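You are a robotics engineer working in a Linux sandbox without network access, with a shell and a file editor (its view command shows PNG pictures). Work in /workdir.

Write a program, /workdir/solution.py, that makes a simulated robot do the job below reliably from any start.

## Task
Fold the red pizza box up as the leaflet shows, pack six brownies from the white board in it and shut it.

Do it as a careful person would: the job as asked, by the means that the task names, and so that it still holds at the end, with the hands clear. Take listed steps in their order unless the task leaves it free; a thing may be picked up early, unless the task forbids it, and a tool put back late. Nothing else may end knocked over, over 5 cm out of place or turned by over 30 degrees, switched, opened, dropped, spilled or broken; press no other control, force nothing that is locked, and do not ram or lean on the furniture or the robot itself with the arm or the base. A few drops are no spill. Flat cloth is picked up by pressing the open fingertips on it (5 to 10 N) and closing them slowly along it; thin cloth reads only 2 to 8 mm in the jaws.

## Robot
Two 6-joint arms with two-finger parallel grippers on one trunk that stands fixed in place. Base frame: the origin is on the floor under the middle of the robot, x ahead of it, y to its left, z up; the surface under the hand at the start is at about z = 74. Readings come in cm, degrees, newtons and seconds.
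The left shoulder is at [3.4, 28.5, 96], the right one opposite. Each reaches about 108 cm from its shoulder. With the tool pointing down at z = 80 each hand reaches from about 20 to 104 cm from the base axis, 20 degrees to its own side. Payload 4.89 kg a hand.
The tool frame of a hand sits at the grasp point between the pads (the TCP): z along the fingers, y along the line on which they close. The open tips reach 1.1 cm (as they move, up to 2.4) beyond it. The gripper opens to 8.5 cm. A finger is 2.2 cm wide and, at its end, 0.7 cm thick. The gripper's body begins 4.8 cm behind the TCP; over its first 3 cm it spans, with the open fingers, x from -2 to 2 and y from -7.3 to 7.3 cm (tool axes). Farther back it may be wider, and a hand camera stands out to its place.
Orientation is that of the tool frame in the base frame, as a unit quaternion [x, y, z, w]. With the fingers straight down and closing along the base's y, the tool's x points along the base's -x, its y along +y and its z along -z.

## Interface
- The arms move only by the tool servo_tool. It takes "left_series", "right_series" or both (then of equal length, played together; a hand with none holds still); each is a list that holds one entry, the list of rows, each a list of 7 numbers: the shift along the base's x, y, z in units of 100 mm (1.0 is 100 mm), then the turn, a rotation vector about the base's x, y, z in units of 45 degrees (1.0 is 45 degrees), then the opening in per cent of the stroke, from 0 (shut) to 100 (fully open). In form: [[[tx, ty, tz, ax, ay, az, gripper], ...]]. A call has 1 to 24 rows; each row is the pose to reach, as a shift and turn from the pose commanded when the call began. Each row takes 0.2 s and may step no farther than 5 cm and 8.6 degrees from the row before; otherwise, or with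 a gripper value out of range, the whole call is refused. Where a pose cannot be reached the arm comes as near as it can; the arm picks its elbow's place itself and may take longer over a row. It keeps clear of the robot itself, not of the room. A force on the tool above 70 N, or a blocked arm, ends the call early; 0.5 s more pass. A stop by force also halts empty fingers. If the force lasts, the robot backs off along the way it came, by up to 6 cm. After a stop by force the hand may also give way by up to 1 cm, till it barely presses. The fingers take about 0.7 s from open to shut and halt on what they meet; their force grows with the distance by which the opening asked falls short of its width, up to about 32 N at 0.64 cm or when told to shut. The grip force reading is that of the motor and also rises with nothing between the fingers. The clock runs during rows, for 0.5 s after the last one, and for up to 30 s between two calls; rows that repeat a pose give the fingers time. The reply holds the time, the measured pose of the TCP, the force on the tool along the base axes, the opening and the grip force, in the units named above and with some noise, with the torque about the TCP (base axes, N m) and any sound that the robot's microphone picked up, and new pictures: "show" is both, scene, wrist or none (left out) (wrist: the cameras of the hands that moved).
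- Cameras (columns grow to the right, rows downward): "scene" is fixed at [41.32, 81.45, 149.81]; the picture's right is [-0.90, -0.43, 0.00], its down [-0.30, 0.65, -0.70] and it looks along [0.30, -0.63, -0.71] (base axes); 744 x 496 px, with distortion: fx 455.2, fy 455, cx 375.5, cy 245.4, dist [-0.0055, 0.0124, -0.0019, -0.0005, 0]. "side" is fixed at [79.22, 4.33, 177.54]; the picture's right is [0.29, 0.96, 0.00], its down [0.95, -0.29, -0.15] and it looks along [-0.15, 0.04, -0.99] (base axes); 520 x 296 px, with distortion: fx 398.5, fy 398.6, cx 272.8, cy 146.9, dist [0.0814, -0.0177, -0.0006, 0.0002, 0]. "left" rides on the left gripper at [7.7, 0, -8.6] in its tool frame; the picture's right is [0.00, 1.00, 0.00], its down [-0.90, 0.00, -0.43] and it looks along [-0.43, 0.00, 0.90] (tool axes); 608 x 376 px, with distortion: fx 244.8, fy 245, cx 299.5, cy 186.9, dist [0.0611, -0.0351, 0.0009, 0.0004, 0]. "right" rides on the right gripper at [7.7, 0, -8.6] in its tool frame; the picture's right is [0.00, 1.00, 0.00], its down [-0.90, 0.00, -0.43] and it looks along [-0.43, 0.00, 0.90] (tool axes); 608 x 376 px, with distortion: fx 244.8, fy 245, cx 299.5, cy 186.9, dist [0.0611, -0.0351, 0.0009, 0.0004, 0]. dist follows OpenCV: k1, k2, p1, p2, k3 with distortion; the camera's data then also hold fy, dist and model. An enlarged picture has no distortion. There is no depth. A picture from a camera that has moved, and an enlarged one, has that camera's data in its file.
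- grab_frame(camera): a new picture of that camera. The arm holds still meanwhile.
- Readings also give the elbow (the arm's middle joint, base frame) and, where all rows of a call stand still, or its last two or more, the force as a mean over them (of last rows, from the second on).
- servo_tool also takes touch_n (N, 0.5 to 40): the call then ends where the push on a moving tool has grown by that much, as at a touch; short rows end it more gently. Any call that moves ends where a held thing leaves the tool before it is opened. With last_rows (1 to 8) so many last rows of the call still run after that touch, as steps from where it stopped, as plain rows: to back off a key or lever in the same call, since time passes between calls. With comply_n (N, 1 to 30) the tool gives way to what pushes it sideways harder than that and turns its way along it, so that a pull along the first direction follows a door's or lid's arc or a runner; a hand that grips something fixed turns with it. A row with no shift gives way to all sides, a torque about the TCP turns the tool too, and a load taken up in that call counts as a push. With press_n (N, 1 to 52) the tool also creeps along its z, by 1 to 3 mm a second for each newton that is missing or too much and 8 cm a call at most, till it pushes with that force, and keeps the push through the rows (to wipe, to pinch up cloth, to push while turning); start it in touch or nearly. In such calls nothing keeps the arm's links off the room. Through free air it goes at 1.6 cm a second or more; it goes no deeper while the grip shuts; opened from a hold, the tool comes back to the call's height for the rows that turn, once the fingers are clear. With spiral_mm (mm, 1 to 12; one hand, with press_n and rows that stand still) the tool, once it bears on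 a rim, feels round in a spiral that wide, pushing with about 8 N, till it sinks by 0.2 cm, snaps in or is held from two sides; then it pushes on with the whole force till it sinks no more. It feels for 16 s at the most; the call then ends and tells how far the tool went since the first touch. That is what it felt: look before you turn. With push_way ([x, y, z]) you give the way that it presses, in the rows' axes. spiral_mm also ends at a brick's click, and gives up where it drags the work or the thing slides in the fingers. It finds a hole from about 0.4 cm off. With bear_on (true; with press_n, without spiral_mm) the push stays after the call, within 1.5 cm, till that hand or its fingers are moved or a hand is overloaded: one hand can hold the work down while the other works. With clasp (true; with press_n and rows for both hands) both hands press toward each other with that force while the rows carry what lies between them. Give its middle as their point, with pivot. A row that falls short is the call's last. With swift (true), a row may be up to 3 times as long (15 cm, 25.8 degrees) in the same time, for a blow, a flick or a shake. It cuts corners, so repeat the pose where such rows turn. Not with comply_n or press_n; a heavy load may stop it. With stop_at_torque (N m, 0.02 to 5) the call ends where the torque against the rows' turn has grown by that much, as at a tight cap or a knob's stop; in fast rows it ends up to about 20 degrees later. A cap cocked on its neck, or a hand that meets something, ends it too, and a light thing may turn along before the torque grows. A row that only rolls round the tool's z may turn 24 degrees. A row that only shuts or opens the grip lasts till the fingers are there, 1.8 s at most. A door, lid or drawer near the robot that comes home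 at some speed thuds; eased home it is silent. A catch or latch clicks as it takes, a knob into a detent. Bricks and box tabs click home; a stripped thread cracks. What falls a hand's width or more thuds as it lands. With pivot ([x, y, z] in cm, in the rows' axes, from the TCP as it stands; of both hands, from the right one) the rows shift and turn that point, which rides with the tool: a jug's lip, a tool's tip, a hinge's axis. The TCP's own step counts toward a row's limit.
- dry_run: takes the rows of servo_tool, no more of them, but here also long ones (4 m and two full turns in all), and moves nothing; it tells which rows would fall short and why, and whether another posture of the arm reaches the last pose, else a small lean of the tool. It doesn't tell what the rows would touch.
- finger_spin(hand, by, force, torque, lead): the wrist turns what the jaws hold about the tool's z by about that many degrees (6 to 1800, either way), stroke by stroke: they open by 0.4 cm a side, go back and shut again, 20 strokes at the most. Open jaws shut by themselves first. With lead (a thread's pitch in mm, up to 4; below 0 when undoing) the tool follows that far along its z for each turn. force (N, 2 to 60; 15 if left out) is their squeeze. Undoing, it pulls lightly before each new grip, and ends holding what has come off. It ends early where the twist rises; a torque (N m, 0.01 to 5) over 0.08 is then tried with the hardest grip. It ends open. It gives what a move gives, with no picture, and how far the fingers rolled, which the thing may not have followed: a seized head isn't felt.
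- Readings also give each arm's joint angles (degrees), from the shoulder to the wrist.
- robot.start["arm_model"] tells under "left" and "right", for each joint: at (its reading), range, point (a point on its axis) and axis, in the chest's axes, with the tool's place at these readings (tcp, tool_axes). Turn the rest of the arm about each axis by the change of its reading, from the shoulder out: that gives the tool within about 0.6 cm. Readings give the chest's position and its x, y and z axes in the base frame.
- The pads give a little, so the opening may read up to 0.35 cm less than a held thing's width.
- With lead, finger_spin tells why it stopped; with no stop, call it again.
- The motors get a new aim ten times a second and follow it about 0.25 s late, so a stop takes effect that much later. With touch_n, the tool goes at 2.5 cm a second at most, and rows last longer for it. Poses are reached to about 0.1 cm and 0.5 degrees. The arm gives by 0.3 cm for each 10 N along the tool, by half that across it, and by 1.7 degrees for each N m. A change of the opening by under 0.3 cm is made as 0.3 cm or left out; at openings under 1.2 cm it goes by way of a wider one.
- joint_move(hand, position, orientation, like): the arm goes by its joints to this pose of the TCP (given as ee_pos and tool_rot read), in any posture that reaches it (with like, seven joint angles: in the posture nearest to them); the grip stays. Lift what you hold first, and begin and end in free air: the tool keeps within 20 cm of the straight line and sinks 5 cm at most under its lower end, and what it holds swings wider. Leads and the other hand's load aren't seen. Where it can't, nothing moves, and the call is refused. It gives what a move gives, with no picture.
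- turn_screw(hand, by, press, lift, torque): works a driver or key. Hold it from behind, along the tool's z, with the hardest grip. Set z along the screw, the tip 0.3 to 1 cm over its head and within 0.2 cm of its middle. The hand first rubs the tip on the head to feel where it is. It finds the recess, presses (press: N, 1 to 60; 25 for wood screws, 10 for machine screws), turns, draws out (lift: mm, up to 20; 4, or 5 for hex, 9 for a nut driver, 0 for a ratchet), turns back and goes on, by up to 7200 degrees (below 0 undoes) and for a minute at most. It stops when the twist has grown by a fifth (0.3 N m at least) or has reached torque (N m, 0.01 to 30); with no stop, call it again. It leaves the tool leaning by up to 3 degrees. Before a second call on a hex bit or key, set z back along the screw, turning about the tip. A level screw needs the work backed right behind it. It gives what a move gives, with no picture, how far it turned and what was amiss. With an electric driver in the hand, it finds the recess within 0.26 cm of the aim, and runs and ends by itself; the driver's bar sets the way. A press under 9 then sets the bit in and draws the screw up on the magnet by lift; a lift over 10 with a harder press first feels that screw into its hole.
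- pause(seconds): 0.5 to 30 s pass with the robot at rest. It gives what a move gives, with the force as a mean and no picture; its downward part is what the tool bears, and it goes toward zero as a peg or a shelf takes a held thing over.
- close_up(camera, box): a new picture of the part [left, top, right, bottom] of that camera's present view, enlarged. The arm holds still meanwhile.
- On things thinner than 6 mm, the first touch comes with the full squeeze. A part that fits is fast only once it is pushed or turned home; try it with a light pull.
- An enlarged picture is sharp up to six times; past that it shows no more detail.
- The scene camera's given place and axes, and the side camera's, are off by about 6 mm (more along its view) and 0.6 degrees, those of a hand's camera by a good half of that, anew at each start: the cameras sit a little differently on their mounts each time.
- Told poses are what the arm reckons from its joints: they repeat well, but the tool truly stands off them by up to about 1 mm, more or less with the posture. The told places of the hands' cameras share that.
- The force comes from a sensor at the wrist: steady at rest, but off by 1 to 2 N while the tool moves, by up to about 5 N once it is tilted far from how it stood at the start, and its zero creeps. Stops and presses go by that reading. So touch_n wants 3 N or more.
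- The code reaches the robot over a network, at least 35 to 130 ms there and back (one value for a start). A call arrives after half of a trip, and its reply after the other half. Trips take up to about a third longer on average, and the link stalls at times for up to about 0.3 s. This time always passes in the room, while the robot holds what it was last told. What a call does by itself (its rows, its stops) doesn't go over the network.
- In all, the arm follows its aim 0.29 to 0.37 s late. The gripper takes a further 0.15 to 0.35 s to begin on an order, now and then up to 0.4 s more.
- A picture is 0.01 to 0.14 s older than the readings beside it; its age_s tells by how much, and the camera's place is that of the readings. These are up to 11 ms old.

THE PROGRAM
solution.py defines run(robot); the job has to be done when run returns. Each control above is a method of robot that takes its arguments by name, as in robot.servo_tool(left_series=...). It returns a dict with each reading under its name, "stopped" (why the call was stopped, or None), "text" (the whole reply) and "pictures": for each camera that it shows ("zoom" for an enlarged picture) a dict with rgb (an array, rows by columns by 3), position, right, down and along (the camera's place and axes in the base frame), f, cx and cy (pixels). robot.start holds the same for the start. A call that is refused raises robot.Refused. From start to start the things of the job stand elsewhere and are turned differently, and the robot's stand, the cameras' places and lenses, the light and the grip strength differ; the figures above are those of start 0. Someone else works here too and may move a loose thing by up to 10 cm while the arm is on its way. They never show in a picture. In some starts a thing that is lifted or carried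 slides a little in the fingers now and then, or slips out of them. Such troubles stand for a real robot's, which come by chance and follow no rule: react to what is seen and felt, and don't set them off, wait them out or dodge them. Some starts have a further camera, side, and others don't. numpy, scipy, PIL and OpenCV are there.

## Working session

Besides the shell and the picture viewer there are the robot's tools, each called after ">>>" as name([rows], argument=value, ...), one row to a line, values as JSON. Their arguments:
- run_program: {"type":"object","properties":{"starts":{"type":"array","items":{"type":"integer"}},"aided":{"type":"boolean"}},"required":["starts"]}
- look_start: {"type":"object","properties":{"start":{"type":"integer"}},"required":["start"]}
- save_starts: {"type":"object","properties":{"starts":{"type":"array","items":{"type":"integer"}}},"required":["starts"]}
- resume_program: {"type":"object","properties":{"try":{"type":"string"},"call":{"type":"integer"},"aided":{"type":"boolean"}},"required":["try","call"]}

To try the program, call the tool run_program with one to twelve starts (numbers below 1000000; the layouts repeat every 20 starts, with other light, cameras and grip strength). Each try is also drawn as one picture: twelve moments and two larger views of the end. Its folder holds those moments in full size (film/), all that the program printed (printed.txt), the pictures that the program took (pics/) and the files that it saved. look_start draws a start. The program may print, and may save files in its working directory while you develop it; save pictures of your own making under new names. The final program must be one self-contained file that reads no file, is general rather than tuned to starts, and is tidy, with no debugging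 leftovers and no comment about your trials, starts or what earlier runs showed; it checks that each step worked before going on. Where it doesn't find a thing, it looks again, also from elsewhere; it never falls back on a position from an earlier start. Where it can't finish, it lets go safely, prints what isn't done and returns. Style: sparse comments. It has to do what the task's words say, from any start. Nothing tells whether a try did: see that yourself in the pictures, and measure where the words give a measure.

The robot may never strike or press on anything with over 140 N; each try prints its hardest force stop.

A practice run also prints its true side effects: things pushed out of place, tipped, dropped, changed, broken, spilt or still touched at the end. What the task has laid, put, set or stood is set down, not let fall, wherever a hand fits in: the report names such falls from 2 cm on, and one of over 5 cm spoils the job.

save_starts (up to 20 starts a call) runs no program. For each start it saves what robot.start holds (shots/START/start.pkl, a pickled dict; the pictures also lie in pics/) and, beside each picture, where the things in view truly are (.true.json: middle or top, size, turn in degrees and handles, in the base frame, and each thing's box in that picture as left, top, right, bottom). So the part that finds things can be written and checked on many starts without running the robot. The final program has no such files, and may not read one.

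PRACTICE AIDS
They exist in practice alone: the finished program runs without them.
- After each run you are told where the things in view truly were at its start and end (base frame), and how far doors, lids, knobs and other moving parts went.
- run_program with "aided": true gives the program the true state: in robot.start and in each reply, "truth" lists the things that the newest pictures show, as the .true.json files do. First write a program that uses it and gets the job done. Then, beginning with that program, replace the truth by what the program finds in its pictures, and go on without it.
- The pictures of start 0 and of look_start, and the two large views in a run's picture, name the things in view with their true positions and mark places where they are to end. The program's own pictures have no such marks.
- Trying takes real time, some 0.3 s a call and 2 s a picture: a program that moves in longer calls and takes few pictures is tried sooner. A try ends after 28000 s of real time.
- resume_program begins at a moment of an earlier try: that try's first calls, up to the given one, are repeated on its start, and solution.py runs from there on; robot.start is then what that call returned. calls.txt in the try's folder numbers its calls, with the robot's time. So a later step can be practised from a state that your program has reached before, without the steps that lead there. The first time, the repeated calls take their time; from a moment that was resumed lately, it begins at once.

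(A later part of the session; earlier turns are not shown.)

```bash
cd /workdir && cut -c1-190 runs/038_start0/log.txt | sed -n 60,120p; echo; cut -c1-190 runs/038_start18/log.txt | head -50
```

```text
217 edge r tip=[  0.09 -16.03   0.16] F=[-0.5 -2.6  3.5] op=0.0 gf=26.0 oF=[-1. -4. 37.] 
219 edge r tip=[  0.07 -14.45   0.16] F=[-0.1 -2.7  3.6] op=0.0 gf=25.6 oF=[-1. -3. 37.] 
  !! inner: no edge to push on
222 look#27 r [60.53 19.54] 0.2 q=130/148=0.88 d=0.07 err=[ 0.03 -0.06] 0.2 inner=1/nan
226 table r tip=[  0.01 -22.19   0.01] F=[-0.1 -0.4  0.3] op=0.0 gf=24.3 oF=[-1. -3. 37.] 
228 edge r tip=[  0.05 -19.18   0.17] F=[ 0.9 -2.9  3.4] op=0.0 gf=24.4 oF=[-1. -3. 37.] 
230 edge r tip=[  0.05 -17.51   0.19] F=[-0.  -3.4  4. ] op=0.0 gf=24.4 oF=[-1. -3. 37.] 
232 edge r tip=[  0.02 -16.07   0.18] F=[ 0.4 -2.4  2.9] op=0.0 gf=24.5 oF=[-1. -3. 37.] 
234 edge r tip=[  0.05 -14.35   0.18] F=[ 0.7 -2.7  3.8] op=0.0 gf=24.2 oF=[-1. -2. 37.] 
  !! inner: no edge to push on
237 look#28 r [60.56 19.55] 0.2 q=130/149=0.87 d=0.07 err=[ 0.06 -0.05] 0.2 inner=1/nan
240 table r tip=[  0.07 -22.14   0.1 ] F=[-0.1 -0.3  0. ] op=0.0 gf=26.0 oF=[-1. -3. 37.] 
242 edge r tip=[  0.08 -19.18   0.17] F=[ 0.3 -3.   3.5] op=0.0 gf=25.7 oF=[-1. -2. 36.] 
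244 edge r tip=[  0.03 -17.44   0.15] F=[ 0.3 -2.8  3.6] op=0.0 gf=26.2 oF=[-1. -2. 37.] 
246 edge r tip=[  0.03 -15.86   0.18] F=[-0.  -2.5  2.8] op=0.0 gf=25.7 oF=[-1. -2. 37.] 
248 edge r tip=[  0.09 -14.21   0.17] F=[ 0.2 -3.   4.4] op=0.0 gf=26.0 oF=[-1. -2. 37.] 
  !! inner: no edge to push on
251 look#29 r [60.57 19.59] 0.2 q=130/148=0.88 d=0.07 err=[ 0.07 -0.01] 0.2 inner=0/nan
255 table r tip=[  0.02 -22.13   0.07] F=[ 0.2 -0.6 -0.1] op=0.0 gf=25.4 oF=[-1. -2. 37.] 
257 edge r tip=[  0.04 -19.25   0.18] F=[-0.  -3.   4.2] op=0.0 gf=24.9 oF=[-1. -1. 37.] 
259 edge r tip=[  0.02 -17.62   0.16] F=[ 0.6 -3.   3. ] op=0.0 gf=25.5 oF=[-1. -1. 37.] 
261 edge r tip=[  0.06 -16.27   0.17] F=[-0.1 -2.9  3.7] op=0.0 gf=25.2 oF=[-1. -2. 37.] 
263 edge r tip=[  0.04 -14.8    0.17] F=[ 0.2 -2.7  4.2] op=0.0 gf=25.3 oF=[-1. -1. 37.] 
  !! inner: no edge to push on
266 look#30 r [60.53 19.6 ] 0.2 q=130/148=0.88 d=0.07 err=[0.03 0.  ] 0.2 inner=1/nan
  !! Stopped: the crease "inner" would not fold. Not done: front wall, inner wall and tabs, wings and flap of the lid, back wall, packing six brownies, shutting the lid.
    [1] end: NBE=92 FFE=76 FBE=92 NFE=74 top=-0 front=0 inner=0 back=0 ([60.4, 19.6, 74.1], 0.0, 0)

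4 look#1 l [48.24 31.93] -6.5 q=247/247=1.00 d=0.04 err=[-0.06  0.23] 0.5 
    survey 29.5 [42.41 -9.78 75.11] 3.06
6 look#3 l [48.35 31.88] -6.4 q=270/270=1.00 d=0.04 err=[0.05 0.18] 0.6 
8 look#5 l [48.41 31.86] -6.4 q=244/257=0.95 d=0.04 err=[0.11 0.16] 0.6 
11 look#7 l [48.49 31.67] -6.5 q=175/202=0.87 d=0.06 err=[ 0.19 -0.03] 0.5 
11 look#7 l [48.2  31.73] -6.8 q=1247/1328=0.94 d=0.04 err=[-0.1   0.03] 0.2 
16 look#9 l [48.27 31.61] -6.8 q=143/163=0.88 d=0.07 err=[-0.03 -0.09] 0.2 
21 bear r tip=[-0.02 -3.49  0.8 ] F=[-0.9  6.5 41.2] op=3.16 gf=4.4 oF=[-0.  0.  0.] 
21 look#10 l [48.27 31.7 ] -6.8 q=130/162=0.80 d=0.07 err=[-0.03  0.  ] 0.2 
25 table l tip=[-16.34   0.96   0.04] F=[-0.4  0.3  0.2] op=0.0 gf=24.6 oF=[-1.  4. 42.] 
28 edge l tip=[-14.59   0.98   0.02] F=[-16.6   2.2   3.7] op=0.0 gf=24.1 oF=[ 1.  2. 42.] 
30 edge l tip=[-14.51   0.96   0.  ] F=[-20.1   3.9   4.6] op=0.0 gf=23.9 oF=[ 2.  2. 42.] 
32 risen l tip=[-14.07   1.01   1.28] F=[-20.1   5.    0.3] op=0.0 gf=23.8 oF=[ 4.  1. 41.] 
    felt -0.87
34 peak l tip=[-14.06   1.     1.28] F=[-19.8   4.9   0.6] op=0.0 gf=24.3 oF=[ 5.  1. 41.] 
44 look#11 l [48.8  31.49] -7.8 q=150/199=0.75 d=0.07 err=[ 0.   -0.01] 0.2 NW=7/5
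48 table l tip=[-16.14   1.07   0.02] F=[-0.7  0.1  0. ] op=0.0 gf=24.1 oF=[ 4.  1. 42.] 
50 edge l tip=[-15.23   1.06   0.01] F=[-20.3   3.9   4.1] op=0.0 gf=23.7 oF=[ 7. -2. 40.] 
53 risen l tip=[-14.75   1.08   1.31] F=[-16.2   2.8   1.2] op=0.0 gf=24.2 oF=[ 7. -2. 40.] 
    felt -0.19
55 peak l tip=[-14.74   1.08   1.32] F=[-16.1   2.5   1.3] op=0.0 gf=24.0 oF=[ 7. -2. 40.] 
64 look#12 l [49.08 31.33] -8.4 q=160/199=0.80 d=0.07 err=[-0.02 -0.07] -0.4 NW=8/6
68 table l tip=[-16.24   1.12   0.09] F=[-0.6  0.  -0.1] op=0.0 gf=23.1 oF=[ 6. -2. 40.] 
70 edge l tip=[-14.62   1.12   0.04] F=[-15.6   1.9   2.6] op=0.0 gf=23.0 oF=[ 8. -4. 42.] 
72 edge l tip=[-14.59   1.12   0.01] F=[-20.3   3.9   4. ] op=0.0 gf=22.3 oF=[ 8. -4. 42.] 
75 risen l tip=[-14.07   1.11   1.51] F=[-17.4   3.2   1.3] op=0.0 gf=22.8 oF=[ 8. -4. 42.] 
    felt -0.8
77 peak l tip=[-14.05   1.11   1.51] F=[-17.4   3.    1.4] op=0.0 gf=22.9 oF=[ 9. -4. 42.] 
86 look#13 l [49.43 31.2 ] -8.7 q=154/198=0.78 d=0.07 err=[ 0.03 -0.1 ] -0.7 NW=14/15
90 table l tip=[-16.14   1.     0.02] F=[-0.7  0.4  0.7] op=0.0 gf=24.5 oF=[ 7. -4. 43.] 
92 edge l tip=[-15.54   1.03   0.03] F=[-21.1   3.8   4.4] op=0.0 gf=24.5 oF=[11. -3. 42.] 
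95 risen l tip=[-14.62   1.05   1.46] F=[-10.8   1.7   1.7] op=0.0 gf=23.9 oF=[10. -3. 42.] 
    felt -0.26
97 peak l tip=[-14.62   1.05   1.46] F=[-11.    1.4   1.4] op=0.0 gf=24.5 oF=[10. -3. 42.] 
106 look#14 l [49.52 31.23] -8.9 q=161/198=0.81 d=0.07 err=[ 0.02 -0.07] 0.1 NW=15/15
  !! Stopped: the crease "near wall" would not fold. Not done: side walls, ears, front wall, inner wall and tabs, wings and flap of the lid, back wall, packing six brownies, shutting the lid
    [1] end: front=0 top=-0 NW=15 NBE=1 FW=0 back=0 NFE=-0 inner=-0 ([49.1, 31.2, 74.1], -9.0, 0)
```

```bash
cd /workdir && ls v/src_037 v/src_038pre; cat v/src_038pre/fold.py | head -150; sed -n 372,425p src/fold.py
```

```text
v/src_037:
core.py
dev.py
e1.py
e2.py
e3.py
e4.py
e5.py
e6.py
e7.py
fold.py
m1.py
m2.py
rig0.py

v/src_038pre:
core.py
dev.py
e1.py
e2.py
e3.py
e4.py
e5.py
e6.py
e7.py
fold.py
m1.py
m2.py
rig0.py
see.py

SIDE_U, WALL = 9.65, 4.8
END_V, EAR_V = 10.15, 9.82
FRONT_LENGTH = 10.2
LEAN = 15
SHOULDER = {'left': np.array([6, 42, 96]), 'right': np.array([6, -42, 96])}
LID_V, LID_LENGTH, WING_U, WING, FLAP = 14.95, 19.35, 9.25, 3.95, 4.0
FINGER = np.array([(0, 0), (0, 0.65), (0.42, 0.65), (0.67, 1.1), (0.67, 3.7)])   # its back: (out, up) from the tip's edge


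def finger_on_flap(angle, length, radius, lean):
    """Where the tip's leading edge is (outward, up from the crease) when the finger backs a flap."""
    along, normal = np.array([cosd(angle), sind(angle)]), np.array([sind(angle), -cosd(angle)])
    shape = np.concatenate([np.linspace(a, b, 12) for a, b in zip(FINGER, FINGER[1:])])
    shape = shape[:, :1] * [-cosd(lean), sind(lean)] + shape[:, 1:] * [sind(lean), cosd(lean)]
    if angle > 90 + lean + 60:
        shape = shape[:1]
    near = shape[radius + shape @ along <= length]
    return radius * along + (CARD / 2 - (near @ normal).min()) * normal


class Job:
    def __init__(self, robot):
        self.robot, self.arms = robot, Arms(robot)
        self.box = None

    def hover(self, hand, target, height):
        """Poses that lead to a target by way of a safe height of the fingertips."""
        p, q, opening = self.arms.aim[hand]
        level = self.box.origin[2] + height + 2.4
        poses = [(np.array([p[0], p[1], level]), q, opening)] if p[2] < level - 0.5 else []
        return poses + [(np.array([*target[0][:2], max(level, target[0][2])]), target[1], target[2]), target]

    def holder_pose(self, hand, u, v, z, lean=30):
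        away = -self.box.v if hand == 'right' else self.box.v
        q = upright(np.cross(away, Z), away, lean)
        return pose(self.box.at(u, v, z + 0.9 * sind(lean)), q, 3.0)

    def bear(self, hand, newtons):
        """Lowers the fingertips onto the card and leaves them pressing on it."""
        arms = self.arms
        if not arms.move(hand, arms.shifted(hand, -1.8 * Z), step=0.45, touch_n=5):
            raise Failed('no card under the holding hand')
        # pressing down, the arm stretches away from its shoulder; drawing it in a little undoes that
        stretch = (arms.aim[hand][0] - SHOULDER[hand]) * [1, 1, 0]
        stretch *= 0.012 * newtons / np.linalg.norm(stretch)
        rows = [arms.shifted(hand, -stretch * share) for share in (0.3, 0.6, 1, 1, 1, 1)]
        arms.play({hand: rows}, press_n=newtons, bear_on=True, push_way=[0, 0, -1])
        self.log('bear', hand)

    def edge_pose(self, hinge, out, closing, length, z=1.0):
        side = -PAD * np.sign(closing @ out)
        return pose(hinge + out * (length + 1.1) + (z - CARD / 2) * Z, upright(closing, out, -3), side=side)

    def lift_edge(self, hand, hinge, out, closing, length, push, angle=32, lean=15):
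        """From beside a flat flap: pushes on its cut edge and carries it up. Returns the felt hinge."""
        arms, side = self.arms, -PAD * np.sign(closing @ out)
        if arms.move(hand, arms.shifted(hand, -1.25 * Z), step=0.25, touch_n=3):
            arms.move(hand, arms.shifted(hand, -0.08 * Z))
        self.log('table', hand)
        press = dict(press_n=push, push_way=[float(c) for c in -out])
        for way in (0.8, 0.2, 0.0, None):
            if way is None:
                return None
            arms.play({hand: [arms.shifted(hand, -way * min(k / 3, 1) * out) for k in range(1, 7)]}, **press)
            self.log('edge', hand)
            if arms.force(hand) @ out > 0.6 * push:
                break
        start = arms.tip(hand, side) + arms.aim[hand][0] - arms.measured(hand)[0]
        rows = [pose(start + length * sind(a) * Z - out * length * (1 - cosd(a)),
                     upright(closing, out, np.interp(a, [0, 10, angle], [-3, 0, lean])), side=side)
                for a in np.linspace(0, angle, 11)[1:]]
        arms.play({hand: rows}, **press)
        self.log('risen', hand)
        tip = arms.tip(hand, side)
        height = tip[2] - hinge[2] + CARD / 2 * cosd(angle)
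        felt = (tip - hinge) @ out - np.sqrt(length ** 2 - height ** 2)
        self.note('felt', felt, (start - hinge) @ out - length)
        if abs(felt) > 2.0 or arms.force(hand) @ out < 0.4 * push:
            return None
        return hinge + felt * out

    def crease(self, hand, hinge, out, closing, length, push):
        """Carries a flat flap up by its edge and lets it spring back half way. Returns the felt hinge."""
        arms, side = self.arms, -PAD * np.sign(closing @ out)
        hinge = self.lift_edge(hand, hinge, out, closing, length, push)
        if hinge is None:
            raise Failed('flap slipped')
        q = upright(closing, out, LEAN)

        def on_edge(a, extra):
            r = length + extra
            return pose(hinge + (r * cosd(a) + CARD / 2 * sind(a) - 0.4) * out + (r * sind(a) - CARD / 2 * cosd(a)) * Z, q, side=side)

        arms.move(hand, *[on_edge(a, -0.25) for a in (42, 52, 62, 72, 82, 82)], on_edge(68, 0.6), on_edge(45, 1.3), on_edge(35, 2.0))
        return hinge

    def fold_flap(self, hand, hinge, out, closing, length, peak, hold, push):
        arms, side = self.arms, -PAD * np.sign(closing @ out)
        hinge = self.crease(hand, hinge, out, closing, length, push)
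        poses = [pose(hinge + (length + 0.6) * out + 1.3 * Z, upright(closing, out, LEAN), side=side)]
        for a in np.linspace(42, peak, int(peak / 11)):
            lean = np.interp(a, [135, 170], [LEAN, 2])
            x, z = finger_on_flap(a, length, length - 1.2, lean)
            poses.append(pose(hinge + x * out + z * Z, upright(closing, out, lean), side=side))
        arms.move(hand, *poses)
        self.log('peak', hand)
        arms.wait(hold)
        self.snap('peak', hinge)
        arms.move(hand, arms.shifted(hand, (6.5 - arms.tip(hand)[2] + hinge[2]) * Z), step=1.0)

    def hold(self, hand, u, v, newtons, lean=30):
        self.arms.move(hand, *self.hover(hand, self.holder_pose(hand, u, v, 1.2, lean), 7))
        self.bear(hand, newtons)

    def fold_side(self, sign):
        arms, box = self.arms, self.box
        hinge, out = box.at(sign * SIDE_U, 1.0, CARD / 2), sign * box.u
        arms.move('left', *self.hover('left', self.edge_pose(hinge, out, box.u, WALL), 7))
        self.fold_flap('left', hinge, out, box.u, WALL, 133, 5, 15)

    def square_up(self, goal):
        """Takes the near wall in the left hand and slides the blank to where there is room all round it."""
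        arms, box = self.arms, self.box
        q = upright(box.u, -box.u, 10)
        grip = box.at(-SIDE_U - 0.4, 4, 2.4)
        arms.move('left', *self.hover('left', pose(grip, q, 4.5), 7), *[pose(grip, q, o) for o in (3, 1.5, 0, 0, 0, 0)])
        self.log('wall held', 'left')
        arms.move('right', arms.shifted('right', 7 * Z))
        self.drag('left', goal)

    def ear_path(self, su, sv, closing, peak=140):
        """The fingertips' sweep round the crease of the ear at corner (su, sv)."""
        box, q = self.box, upright(closing)
        poses = []
        for a in (-28, *np.linspace(0, peak, 11)):
            u = SIDE_U + np.interp(a, [0, 60], [1.0, 0.4]) - 3.8 * sind(a) + 1.45 * cosd(a)
            v = EAR_V + 3.8 * cosd(a) + 1.45 * sind(a)
            poses.append(pose(box.at(su * u, sv * v, 2.4), q))
        return poses

    def fold_ears(self, hand, sv, closing, peak):
        arms = self.arms
        for su in (1, -1):
            path = self.ear_path(su, sv, closing, peak)
            paths = {hand: arms.route(hand, self.hover(hand, path[0], 7))}
            arms.play(paths)
            arms.move(hand, *path[1:], *[path[-1]] * (10 if peak < 150 else 16))
            self.log('ear', hand)
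            self.snap('ear', self.box.at(su * SIDE_U, sv * EAR_V, 2))
            point = knee + radius * np.array([-sind(a), cosd(a)]) + (CARD / 2 + gap + 1.1 * abs(width @ normal)) * normal
            return finger(hand, 5 if hand == 'left' else -3.5, *point)

        def astride(opening, outward, up=2.4):
            return pose(hinge - 5 * box.u + outward * out + up * Z, upright(box.v, -box.u, 12), opening, -opening / 2)

        slopes = np.cumsum([self.angles[name] for name in ('front', 'top', 'inner')])
        reach, height = np.array([WALL, 0.65, INNER]) @ np.column_stack([cosd(slopes), sind(slopes)])
        sweep = min(7.2, height - 1.3)
        self.approach('right', finger('right', -3.5, reach + 3, sweep), 10.5)
        arms.move('right', *[finger('right', -3.5, x, up) for x, up in np.linspace((reach + 1.4, sweep), (-1, 7.2), 7)],
                  *[rolling('right', a, 3.5, eased=eased) for a, eased in ((50, 0), (60, 0), (70, 0.6), (80, 0.9))])
        self.log('roll', 'right')
        self.lift_off('left', 4)
        self.approach('left', rolling('left', 90, 3.0, 2.5), 7.5)
        arms.move('left', rolling('left', 90, 3.0))
        self.log('taken', 'left')
        self.snap('taken', hinge)
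        arms.move('right', arms.shifted('right', 1.5 * Z), finger('right', -6, -1, 9), astride(8, 1.5, 8.5), astride(8, 1.3), astride(8, 0.3))
        arms.move('left', *[rolling('left', a, np.interp(a, [90, 120, 150], [3.0, 3.6, 3.2])) for a in np.linspace(100, 150, 7)], touch_n=25)
        self.log('roll', 'left')
        self.snap('roll', hinge)
        arms.move('right', *[astride(opening, 0.3) for opening in np.linspace(7, 1, 14)], *[(*astride(1, 0.2)[:2], 0.0)] * 3)
        self.log('pinched', 'right')
        p, leaning, _ = pose(hinge + 6 * box.u - 0.5 * out + 6.4 * Z, upright(box.u, out, -15))
        arms.move('left', finger('left', 6, -5, 5), finger('left', 6, -4.5, 8), (p + 1.5 * Z, leaning, 0.0), (p, leaning, 0.0))
        self.log('pinched', 'right')
        self.snap('pinched', hinge)
        arms.clicks = 0
        arms.press('right', 25, 6, bear_on=True)
        self.log('bearing', 'right')
        arms.move('left', arms.shifted('left', -1.8 * Z), step=0.45, touch_n=5)
        for _ in range(4):
            arms.press('left', 52, 8)
            self.log('pressed', 'left')
            if arms.clicks >= 2:
                break
        arms.press('left', 45, 4)
        arms.move('left', arms.shifted('left', 4 * Z), finger('left', 3, -12, 10))

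    def latch_front(self):
        for _ in range(3):
            try:
                self.roll_inner_wall()
            except Failed as trouble:
                print(f'inner wall: {trouble}')
            if self.arms.clicks:
                self.fixed = LATCHED
                self.angles.update(LATCHED)
                return
            for hand in HANDS:
                self.lift_off(hand, 11)
            self.angles.update(top=50.0, inner=50.0)
            self.approach('right', self.stance(OVER_FRONT))
```

```bash
cd /workdir; grep -n "row 5" -r runs/038_start14/*.txt | cut -c1-400 | head; ls runs/038_start14 | head -50; sed -n 150,260p v/src_038pre/fold.py
```

```text
runs/038_start14/log.txt:17:  !! near wall: stopped in row 5 (right hand): the force on the tool passed its limit at 70 N (the readings are from after the stop); the commanded pose is now the measured one
runs/038_start14/printed.txt:2:near wall: stopped in row 5 (right hand): the force on the tool passed its limit at 70 N (the readings are from after the stop); the commanded pose is now the measured one
calls.txt
film
film.png
log.txt
pics
printed.txt
s01_end.jpg
solution.py
view001.pkl
view002.pkl
view003.pkl
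view004.pkl
view005.pkl
view006.pkl
view007.pkl
view008.pkl
view009.pkl
view010.pkl
view011.pkl
view012.pkl
view013.pkl
view014.pkl
view015.pkl
view016.pkl
view017.pkl
view018.pkl
view019.pkl
view020.pkl
view021.pkl
            self.snap('ear', self.box.at(su * SIDE_U, sv * EAR_V, 2))
            arms.move(hand, path[-3], (path[-3][0] + 4.6 * Z, *path[-3][1:]))

    def swap_to_front(self):
        arms, box = self.arms, self.box
        right = pose(box.at(12.5, -14, 7), upright(box.v))
        arms.move('right', arms.shifted('right', 4 * Z))
        arms.play({'right': arms.route('right', self.hover('right', right, 7)),
                   'left': arms.route('left', self.hover('left', self.holder_pose('left', 0, 6.5, 7, 20), 7))})
        arms.move('left', self.holder_pose('left', 0, 6.5, 1.2, 20))
        self.bear('left', 30)

    def raise_front(self):
        arms, box, hand = self.arms, self.box, 'right'
        knee, out = box.at(0, -END_V - WALL - 0.3, CARD / 2), -box.v
        arms.move(hand, *self.hover(hand, self.edge_pose(knee, out, box.v, 5.1), 7))
        felt = self.crease(hand, knee, out, box.v, 5.1, 16)
        self.log('curled', hand); self.snap('curled', knee)
        hinge = felt + (-WALL - 0.3 + 0.3) * out

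        def outer_finger(outward, up, opening):
            return pose(hinge + outward * out + up * Z, upright(box.v, out, LEAN), opening, -opening / 2)

        def pinching(wall, inner, opening=0.0):
            x, z = np.array([WALL, 0.65, 2.2]) @ [(cosd(a), sind(a)) for a in (wall, (wall + inner) / 2, inner)]
            return pose(hinge + x * out + (z - 0.3 * sind(wall)) * Z, upright(box.v, out, 90 - inner), opening)

        lifted = arms.shifted(hand, 2.5 * Z)
        arms.move(hand, lifted, *[outer_finger(10.6, 4.6, 6.0)] * 3, outer_finger(10.2, 1.2, 6.0))
        self.log('astride', hand); self.snap('astride', knee)
        arms.move(hand, outer_finger(8.5, 1.4, 6.0), outer_finger(7.2, 1.8, 4.5), outer_finger(6.5, 2.2, 2.5), pinching(0, 75, 1.0), *[pinching(0, 75)] * 4)
        self.log('pinched', hand); self.snap('pinched', knee)
        arms.move(hand, *[pinching(a, 75 + a * 0.28) for a in np.linspace(0, 92, 13)])
        self.log('front up', hand); self.snap('front up', hinge)
        arms.move(hand, *[pinching(92, 101, 3.0)] * 3, (pinching(92, 101, 3.0)[0] + 4 * Z, *pinching(92, 101, 3.0)[1:]))
        self.snap('front rest', hinge)

    def roll_front(self):
        arms, box = self.arms, self.box
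        hinge, out = box.at(0, -END_V, CARD / 2), -box.v
        q = {'right': upright(-box.u, out, 30), 'left': upright(box.u, out, -30)}

        def finger(hand, u, outward, up):
            return pose(hinge + u * box.u + outward * out + up * Z, q[hand])

        def rolling(hand, u, a, r=3.5, off=0.0):
            normal = np.array([cosd(a), sind(a)])
            width = np.array([cosd(30), -sind(30) if hand == 'right' else sind(30)])
            knee = np.array([-0.65 * sind(a / 2), WALL + 0.65 * cosd(a / 2)])
            return finger(hand, u, *(knee + r * np.array([-sind(a), cosd(a)]) + (CARD / 2 + off + 1.1 * abs(width @ normal)) * normal))

        def eased(target, by):
            return target[0] + by * out, *target[1:]

        def astride(opening, back, up=2.4):
            return pose(hinge - 5 * box.u + back * out + up * Z, upright(box.v, -box.u, 12), opening, -opening / 2)

        arms.move('right', *self.hover('right', finger('right', -3.5, 7.5, 7.0), 10.5))
        arms.move('right', *[finger('right', -3.5, x, 7.2) for x in np.linspace(6, -1, 7)], *[rolling('right', -3.5, a) for a in (50, 60)],
                  *[eased(rolling('right', -3.5, a), by) for a, by in ((70, 0.6), (80, 0.9))])
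        self.log('roll', 'right'); self.snap('roll', hinge)
        arms.move('left', arms.shifted('left', 3 * Z))
        arms.move('left', *self.hover('left', eased(rolling('left', 5, 90, 4.0, 2.5), 0.3), 7.5), eased(rolling('left', 5, 90, 4.0), 0.3))
        self.log('taken', 'left'); self.snap('taken', hinge)
        arms.move('right', arms.shifted('right', 1.5 * Z), finger('right', -6, -1, 9), astride(8.0, 1.5, 8.5), astride(8.0, 1.3), astride(8.0, 0.3))
        arms.move('left', *[eased(rolling('left', 5, a, np.interp(a, [90, 150], [4.0, 2.9])), 0.3) for a in np.linspace(100, 150, 7)])
        self.log('roll', 'left'); self.snap('roll', hinge)
        arms.move('right', *[astride(o, 0.3) for o in np.linspace(7.0, 1.0, 14)], *[(*astride(1.0, 0.2)[:2], 0.0)] * 3)
        self.log('pinched', 'right')
        above = pose(hinge + 6 * box.u - 0.5 * out + 6.4 * Z, upright(box.u, out, -15))
        arms.move('left', finger('left', 6, -5, 5), finger('left', 6, -4.5, 8), (above[0] + 1.5 * Z, *above[1:]), above)
        self.log('pinched', 'right'); self.snap('pinched', hinge)
        arms.play({'right': [arms.aim['right']] * 6}, press_n=25, bear_on=True, push_way=[0, 0, -1])
        self.log('bearing', 'right')
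        arms.move('left', arms.shifted('left', -1.8 * Z), step=0.45, touch_n=5)
        self.log('touch', 'left')
        for _ in range(3):
            arms.play({'left': [arms.aim['left']] * 8}, press_n=52, push_way=[0, 0, -1])
            self.log('pressed', 'left')
            if 'click' in arms.reading['text']:
                break
        else:
            raise Failed('tabs')
        arms.play({'left': [arms.aim['left']] * 5}, press_n=45, push_way=[0, 0, -1])
        self.log('pressed', 'left')
        self.snap('pressed', hinge)
        arms.move('left', arms.shifted('left', 4 * Z), finger('left', 3, -12, 10))

    def drag(self, hand, goal):
        """Slides the box, held by a wall, to another place."""
        arms, box = self.arms, self.box
        (p, q), opening = arms.measured(hand), arms.aim[hand][2]
        swing = turn(Z, goal.yaw - box.yaw)
        arms.move(hand, (p, q, opening), (goal.origin + swing.apply(p - box.origin), swing * q, opening), step=1.5)
        self.box = goal
        p, q, _ = arms.aim[hand]
        arms.move(hand, *[(p, q, 4.0)] * 4, (p + 5 * Z, q, 4.0))

    def fold_lid_flap(self, hinge, out, closing, length, peak, hold):
        self.arms.move('left', *self.hover('left', self.edge_pose(hinge, out, closing, length), 7))
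        self.fold_flap('left', hinge, out, closing, length, peak, hold, 17)

    def fold_wing(self, sign):
        box = self.box
        self.fold_lid_flap(box.at(sign * WING_U, 24, CARD / 2), sign * box.u, box.u, WING, self.wing_peak, 0.5)

    def fold_tuck(self):
        box = self.box
        self.fold_lid_flap(box.at(0, LID_V + LID_LENGTH, CARD / 2), box.v, box.v, FLAP, 178, 5)

    def lid_point(self, wall, lid, radius=LID_LENGTH):
```

```bash
cd /workdir && for d in runs/034_* runs/033_* runs/035* runs/036*; do echo == $d; grep -E " (table|edge|risen) |felt|slip" $d/log.txt | cut -c1-130 | head -40; done | head -150
```

```text
== runs/034_start1
23 table l tip=[-16.2    1.     0.02] F=[ 0.3 -1.1  1.8] op=0.0 gf=20.3 oF=[-1.  0. 35.] 
25 edge l tip=[-14.92   1.01  -0.01] F=[-11.7   0.5   6.7] op=0.0 gf=19.9 oF=[-0.  1. 34.] 
28 risen l tip=[-13.17   1.02   2.25] F=[ 0.2  0.6 -1.6] op=0.0 gf=19.4 oF=[ 4. -0. 33.] 
    felt -1.28 -0.38
    FAILED flap slipped
== runs/034_start11
20 table l tip=[-16.25   1.09  -0.24] F=[0.2 0.5 0.7] op=0.0 gf=26.4 oF=[-1.  5. 36.] 
22 edge l tip=[-14.66   1.08  -0.28] F=[-12.5   2.5   2.2] op=0.0 gf=26.3 oF=[ 2.  3. 33.] 
25 risen l tip=[-13.63   1.07   2.04] F=[-10.7   0.8   1.8] op=0.0 gf=26.2 oF=[ 3.  2. 33.] 
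    felt -0.94 -0.66
62 table l tip=[16.22  0.97 -0.12] F=[-1.  -0.4  2.4] op=0.0 gf=26.7 oF=[-4.  2. 35.] 
64 edge l tip=[14.83  1.02 -0.1 ] F=[11.5  1.8  1.7] op=0.0 gf=26.7 oF=[-4.  2. 36.] 
67 risen l tip=[13.88  1.05  2.29] F=[13.2  2.6  1.7] op=0.0 gf=26.6 oF=[-5.  1. 35.] 
    felt -0.56 -0.47
142 table r tip=[  0.05 -22.07   0.01] F=[ 1.  -0.5  1.6] op=0.0 gf=25.9 oF=[-1. -2. 30.] 
144 edge r tip=[  0.07 -20.66   0.03] F=[ -1.  -13.6   4. ] op=0.0 gf=27.4 oF=[-1.  0. 29.] 
147 risen r tip=[  0.12 -19.7    2.49] F=[ -0.3 -13.7   4. ] op=0.0 gf=26.6 oF=[-2.  5. 29.] 
    felt -0.57 -0.57
220 table l tip=[-15.06  24.02  -0.11] F=[0.7 0.3 1. ] op=0.0 gf=26.4 oF=[-3.  4. 38.] 
222 edge l tip=[-13.58  23.97  -0.17] F=[-18.    2.1   3.5] op=0.0 gf=26.5 oF=[ 0.  3. 37.] 
224 risen l tip=[-12.44  23.99   1.68] F=[-16.8   1.4   3.2] op=0.0 gf=26.8 oF=[ 4.  2. 36.] 
    felt -0.97 -0.57
239 table l tip=[14.98 24.08 -0.09] F=[-0.5  0.8  2.1] op=0.0 gf=26.4 oF=[ 3.  2. 36.] 
241 edge l tip=[13.93 24.14 -0.03] F=[16.2  2.4  0.6] op=0.0 gf=26.2 oF=[-5. -1. 38.] 
244 risen l tip=[13.05 24.19  1.89] F=[15.1  2.5  1.6] op=0.0 gf=26.5 oF=[-6. -1. 39.] 
    felt -0.24 -0.19
258 table l tip=[ 0.05 40.07 -0.07] F=[ 0.6 -0.3  3.3] op=0.0 gf=27.1 oF=[-4. -1. 38.] 
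260 edge l tip=[-0.   38.43 -0.08] F=[ 1.1 13.4  2.9] op=0.0 gf=27.3 oF=[-5. -1. 38.] 
263 risen l tip=[ 0.02 37.54  2.  ] F=[-0.5 14.5  6.3] op=0.0 gf=26.5 oF=[-4. -3. 38.] 
    felt -0.79 -0.75
== runs/034_start31
21 table l tip=[-16.21   0.95  -0.18] F=[-0.3 -0.3  0.4] op=0.0 gf=21.3 oF=[ 1.  6. 33.] 
23 edge l tip=[-14.81   0.96  -0.16] F=[-14.5   0.3   5.6] op=0.0 gf=20.8 oF=[ 2.  3. 34.] 
26 risen l tip=[-13.81   0.96   2.02] F=[-13.4  -0.9   0.3] op=0.0 gf=20.9 oF=[ 6.  3. 32.] 
    felt -0.78 -0.53
66 table l tip=[16.22  1.03  0.17] F=[-0.1  0.4  0.9] op=0.0 gf=15.5 oF=[-1.  3. 35.] 
68 edge l tip=[14.79  1.12  0.25] F=[13.9  0.6 -0.1] op=0.0 gf=15.6 oF=[-2.  2. 35.] 
71 risen l tip=[13.9   1.14  2.59] F=[13.1  3.1  0.2] op=0.0 gf=15.5 oF=[-3.  1. 35.] 
    felt -0.35 -0.55
147 table r tip=[  0.08 -22.16   0.01] F=[ 0.3 -0.4  1.4] op=0.0 gf=20.9 oF=[-1. -2. 31.] 
149 edge r tip=[  0.09 -20.52   0.02] F=[  1.6 -12.5   4. ] op=0.0 gf=21.3 oF=[-1.  1. 31.] 
151 risen r tip=[  0.08 -19.58   2.51] F=[ -0.6 -14.6   3.9] op=0.0 gf=21.1 oF=[-0.  3. 31.] 
    felt -0.68 -0.69
227 table l tip=[-15.07  23.97  -0.14] F=[-0.8  0.   0.5] op=0.0 gf=21.5 oF=[-0.  5. 38.] 
229 edge l tip=[-13.72  23.94  -0.08] F=[-16.2   1.3   5. ] op=0.0 gf=20.8 oF=[ 1.  4. 37.] 
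232 risen l tip=[-12.68  23.96   1.63] F=[-15.6   1.    0.9] op=0.0 gf=21.0 oF=[ 4.  1. 38.] 
    felt -0.76 -0.4
245 table l tip=[15.   23.96  0.16] F=[-0.7  0.6  1.5] op=0.0 gf=21.0 oF=[ 4. -0. 38.] 
248 edge l tip=[13.73 24.13  0.21] F=[11.4  2.2  0.2] op=0.0 gf=21.3 oF=[-0. -1. 38.] 
252 risen l tip=[12.75 24.17  2.23] F=[13.7  2.4  3. ] op=0.0 gf=21.0 oF=[-2. -4. 37.] 
    felt -0.32 -0.32
267 table l tip=[-0.01 40.12  0.12] F=[-1.5  0.7  3.6] op=0.0 gf=20.6 oF=[-2. -2. 37.] 
269 edge l tip=[ 0.   38.52  0.13] F=[-0.7 11.3  2.8] op=0.0 gf=21.0 oF=[-2. -3. 36.] 
272 risen l tip=[ 0.04 37.66  2.17] F=[-0.5 15.1  4.5] op=0.0 gf=20.8 oF=[-1. -3. 36.] 
    felt -0.56 -0.63
== runs/034_start4
22 table l tip=[-16.22   1.02  -0.  ] F=[-1.3 -0.6  1.2] op=0.0 gf=28.3 oF=[-4.  3. 34.] 
24 edge l tip=[-14.96   1.02  -0.01] F=[-12.7   1.    4.6] op=0.0 gf=28.2 oF=[-3.  4. 33.] 
27 risen l tip=[-13.8    1.12   2.17] F=[-14.7   2.7   0.9] op=0.0 gf=27.5 oF=[ 1.  1. 32.] 
    felt -0.71 -0.36
68 table l tip=[16.23  1.    0.01] F=[-2.   0.5  3.7] op=0.0 gf=28.3 oF=[-4.  4. 33.] 
70 edge l tip=[14.93  1.04  0.02] F=[11.7 -0.7  0.7] op=0.0 gf=27.8 oF=[-5.  3. 33.] 
73 risen l tip=[14.01  1.08  2.36] F=[14.   0.8  0.9] op=0.0 gf=28.5 oF=[-6.  3. 34.] 
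    felt -0.4 -0.38
149 table r tip=[  0.02 -22.09  -0.  ] F=[ 0.6 -0.8  0.9] op=0.0 gf=24.5 oF=[-0. -4. 31.] 
151 edge r tip=[  0.06 -20.62   0.  ] F=[ -1.  -13.6   2.7] op=0.0 gf=24.8 oF=[-2.  1. 31.] 
153 risen r tip=[  0.06 -19.63   2.51] F=[ -0.8 -14.5   4.7] op=0.0 gf=25.2 oF=[-1.  3. 31.] 
    felt -0.63 -0.61
228 table l tip=[-14.91  24.01  -0.21] F=[-0.6 -0.3  0.1] op=0.0 gf=28.2 oF=[-6.  2. 39.] 
230 edge l tip=[-13.61  24.02  -0.24] F=[-15.    1.1   2.8] op=0.0 gf=27.2 oF=[-2.  1. 39.] 
233 risen l tip=[-12.53  24.07   1.5 ] F=[-14.8   2.9  -0.1] op=0.0 gf=28.8 oF=[ 1.  0. 38.] 
    felt -0.97 -0.49
246 table l tip=[15.03 23.99  0.02] F=[-1.   0.4  1.3] op=0.0 gf=28.7 oF=[ 0.  0. 38.] 
248 edge l tip=[13.81 24.13  0.11] F=[14.7  1.3  1.1] op=0.0 gf=28.1 oF=[-4. -1. 39.] 
251 risen l tip=[12.93 24.17  2.01] F=[15.   3.   1.5] op=0.0 gf=27.3 oF=[-5. -1. 39.] 
    felt -0.28 -0.28
266 table l tip=[ 0.08 40.09  0.01] F=[-0.3  0.9  1.2] op=0.0 gf=28.3 oF=[-4. -1. 38.] 
268 edge l tip=[ 0.06 38.63  0.01] F=[-1.7 10.6  3.4] op=0.0 gf=27.8 oF=[-4. -1. 38.] 
270 risen l tip=[ 0.09 37.76  2.05] F=[-1.9 14.2  4.1] op=0.0 gf=28.0 oF=[-4. -2. 39.] 
    felt -0.54 -0.5
== runs/034_start51
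20 table l tip=[-16.16   1.03  -0.2 ] F=[-0.6 -0.5  0.2] op=0.0 gf=25.4 oF=[-2.  3. 35.] 
22 edge l tip=[-14.65   1.08  -0.19] F=[-12.9   0.7   2.7] op=0.0 gf=24.3 oF=[ 2.  2. 33.] 
25 risen l tip=[-13.62   1.08   2.03] F=[-13.7   0.3  -0.4] op=0.0 gf=25.0 oF=[ 4.  2. 33.] 
    felt -0.96 -0.67
65 table l tip=[16.23  1.02  0.05] F=[-2.   0.9  3.8] op=0.0 gf=24.7 oF=[-0.  6. 34.] 
67 edge l tip=[14.9   1.02  0.06] F=[13.   0.1 -0.2] op=0.0 gf=25.3 oF=[-2.  4. 35.] 
70 risen l tip=[13.95  1.08  2.44] F=[12.6  1.8  1.9] op=0.0 gf=25.4 oF=[-4.  3. 36.] 
    felt -0.4 -0.42
147 table r tip=[  0.05 -22.1   -0.01] F=[-0.3 -1.   1. ] op=0.0 gf=18.8 oF=[-0. -4. 31.] 
149 edge r tip=[  0.11 -20.63  -0.01] F=[ -0.6 -15.5   4.3] op=0.0 gf=17.9 oF=[-1.  0. 30.] 
152 risen r tip=[  0.08 -19.62   2.53] F=[ -0.5 -14.5   4.6] op=0.0 gf=18.4 oF=[-1.  4. 30.] 
    felt -0.63 -0.63
227 table l tip=[-15.01  24.01  -0.17] F=[-0.3  0.4  0.1] op=0.0 gf=23.6 oF=[-0.  6. 37.] 
229 edge l tip=[-13.84  23.99  -0.18] F=[-19.3   3.4   3. ] op=0.0 gf=22.9 oF=[-0.  7. 37.] 
231 risen l tip=[-12.14  23.98   1.71] F=[-0.2  0.4 -0.9] op=0.0 gf=23.6 oF=[ 4.  4. 36.] 
    felt -1.25 -0.32
    FAILED flap slipped
== runs/034_start7
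22 table l tip=[-16.29   0.97   0.02] F=[-0.9 -0.7  2.3] op=0.0 gf=22.9 oF=[ 1.  2. 34.] 
24 edge l tip=[-14.97   1.01   0.01] F=[-11.7  -2.7   4.3] op=0.0 gf=21.9 oF=[ 2.  2. 34.] 
27 risen l tip=[-13.92   1.13   2.17] F=[-13.3   2.2   0.3] op=0.0 gf=23.1 oF=[ 5.  2. 32.] 
    felt -0.59 -0.33
68 table l tip=[16.24  1.    0.02] F=[-1.1 -0.2  1.7] op=0.0 gf=23.0 oF=[-2.  5. 34.] 
70 edge l tip=[14.88  1.02  0.05] F=[14.2 -0.3  0.5] op=0.0 gf=22.0 oF=[-3.  4. 35.] 
73 risen l tip=[13.93  1.05  2.48] F=[12.8  1.5  1. ] op=0.0 gf=22.2 oF=[-3.  3. 35.] 
    felt -0.4 -0.47
150 table r tip=[ -0.01 -22.13   0.  ] F=[ 0.8 -2.   2.3] op=0.0 gf=21.7 oF=[-2. -3. 30.] 
152 edge r tip=[ -0.   -20.77   0.  ] F=[  1.3 -12.5   2.8] op=0.0 gf=21.1 oF=[-2. -2. 30.] 
155 risen r tip=[  0.01 -19.77   2.45] F=[  1.3 -13.9   3.3] op=0.0 gf=21.5 oF=[-0.  3. 28.] 
    felt -0.52 -0.44
229 table l tip=[-15.02  24.06  -0.19] F=[ 0.4 -0.1  0.3] op=0.0 gf=22.7 oF=[-1.  3. 38.] 
231 edge l tip=[-13.27  24.06  -0.24] F=[-13.7   3.1   3.3] op=0.0 gf=22.3 oF=[ 6.  1. 36.] 
234 risen l tip=[-12.21  24.11   1.62] F=[-14.7   4.1   0. ] op=0.0 gf=22.4 oF=[ 6. -2. 38.] 
    felt -1.23 -0.81
248 table l tip=[14.99 24.01  0.01] F=[0.7 0.8 2. ] op=0.0 gf=22.6 oF=[ 6. -2. 38.] 
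250 edge l tip=[14.05 24.14  0.06] F=[15.1  2.5  0.8] op=0.0 gf=22.5 oF=[ 2. -3. 39.] 
252 risen l tip=[13.09 24.18  2.05] F=[15.1  2.7  2.4] op=0.0 gf=22.9 oF=[ 0. -3. 39.] 
    felt -0.1 -0.05
267 table l tip=[ 0.06 40.1   0.  ] F=[0.8 0.6 2. ] op=0.0 gf=22.5 oF=[ 1. -2. 39.] 
269 edge l tip=[ 0.05 38.52  0.02] F=[-1.8 15.8  1. ] op=0.0 gf=22.6 oF=[ 1. -3. 39.] 
272 risen l tip=[ 0.09 37.72  2.05] F=[-1.5 15.   4.1] op=0.0 gf=22.5 oF=[ 1. -4. 39.] 
    felt -0.58 -0.69
== runs/033_start11
10 table l tip=[-16.35   0.99  -0.16] F=[0.2 0.6 0.2] op=0.0 gf=26.6 oF=[-6.  3. 33.] 
12 edge l tip=[-14.53   0.99  -0.23] F=[-12.8   2.    2.9] op=0.0 gf=26.9 oF=[-0. -3. 32.] 
15 risen l tip=[-13.54   1.01   2.08] F=[-14.8   1.7   2.2] op=0.0 gf=26.3 oF=[ 2. -2. 33.] 
    felt -1.02 -0.78
33 table l tip=[16.32  0.99 -0.12] F=[0.9 0.5 1.5] op=0.0 gf=26.7 oF=[ 1. -2. 34.] stopped in row 6 (left hand): the force on the 
35 edge l tip=[15.29  1.11  0.05] F=[13.9  3.5  0.1] op=0.0 gf=26.5 oF=[-3. -4. 34.] 
38 risen l tip=[14.34  1.13  2.38] F=[12.6  2.7  1.6] op=0.0 gf=26.7 oF=[-4. -3. 35.] 
    felt -0.05 -0.05
103 table r tip=[ -0.   -22.09   0.02] F=[1.1 0.2 1.3] op=0.0 gf=26.4 oF=[ 1. -2. 28.] stopped in row 6 (right hand): the force on
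105 edge r tip=[  0.04 -20.58   0.02] F=[ -0.2 -15.1   3.8] op=0.0 gf=25.7 oF=[-1.  2. 29.] 
108 risen r tip=[  0.04 -19.49   2.55] F=[ -1.6 -15.3   4.7] op=0.0 gf=25.7 oF=[-3.  5. 31.] 
    felt -0.75 -0.67
172 table l tip=[-15.07  22.52  -0.14] F=[0.7 0.2 0.8] op=0.0 gf=24.4 oF=[-2.  4. 38.] 
174 edge l tip=[-13.32  22.51  -0.16] F=[-15.    1.2   3.3] op=0.0 gf=24.4 oF=[ 2.  2. 37.] 
177 risen l tip=[-12.4   22.56   1.6 ] F=[-15.8   4.5   2.8] op=0.0 gf=24.2 oF=[ 3. -0. 37.] 
    felt -1.05 -0.78
190 table l tip=[15.   22.41 -0.11] F=[1.1 0.4 2.3] op=0.0 gf=24.8 oF=[ 2. -1. 37.] stopped in row 6 (left hand): the force on the
192 edge l tip=[14.11 22.58  0.07] F=[15.6  1.3  1. ] op=0.0 gf=23.4 oF=[-3. -3. 37.] 
195 risen l tip=[13.26 22.61  2.04] F=[13.6  2.9  2. ] op=0.0 gf=24.3 oF=[-5. -3. 38.] 
    felt 0.07 -0.01
213 table l tip=[-0.02 40.15 -0.05] F=[0.2 0.3 2. ] op=0.0 gf=23.7 oF=[-3. -2. 37.] stopped in row 6 (left hand): the force on the
215 edge l tip=[ 0.03 38.36 -0.04] F=[-1.4 15.7  1. ] op=0.0 gf=24.1 oF=[-3. -3. 37.] 
218 risen l tip=[ 0.01 37.49  2.08] F=[-2.6 15.7  5.9] op=0.0 gf=24.1 oF=[-3. -4. 38.] 
    felt -0.79 -0.85
== runs/033_start111
```

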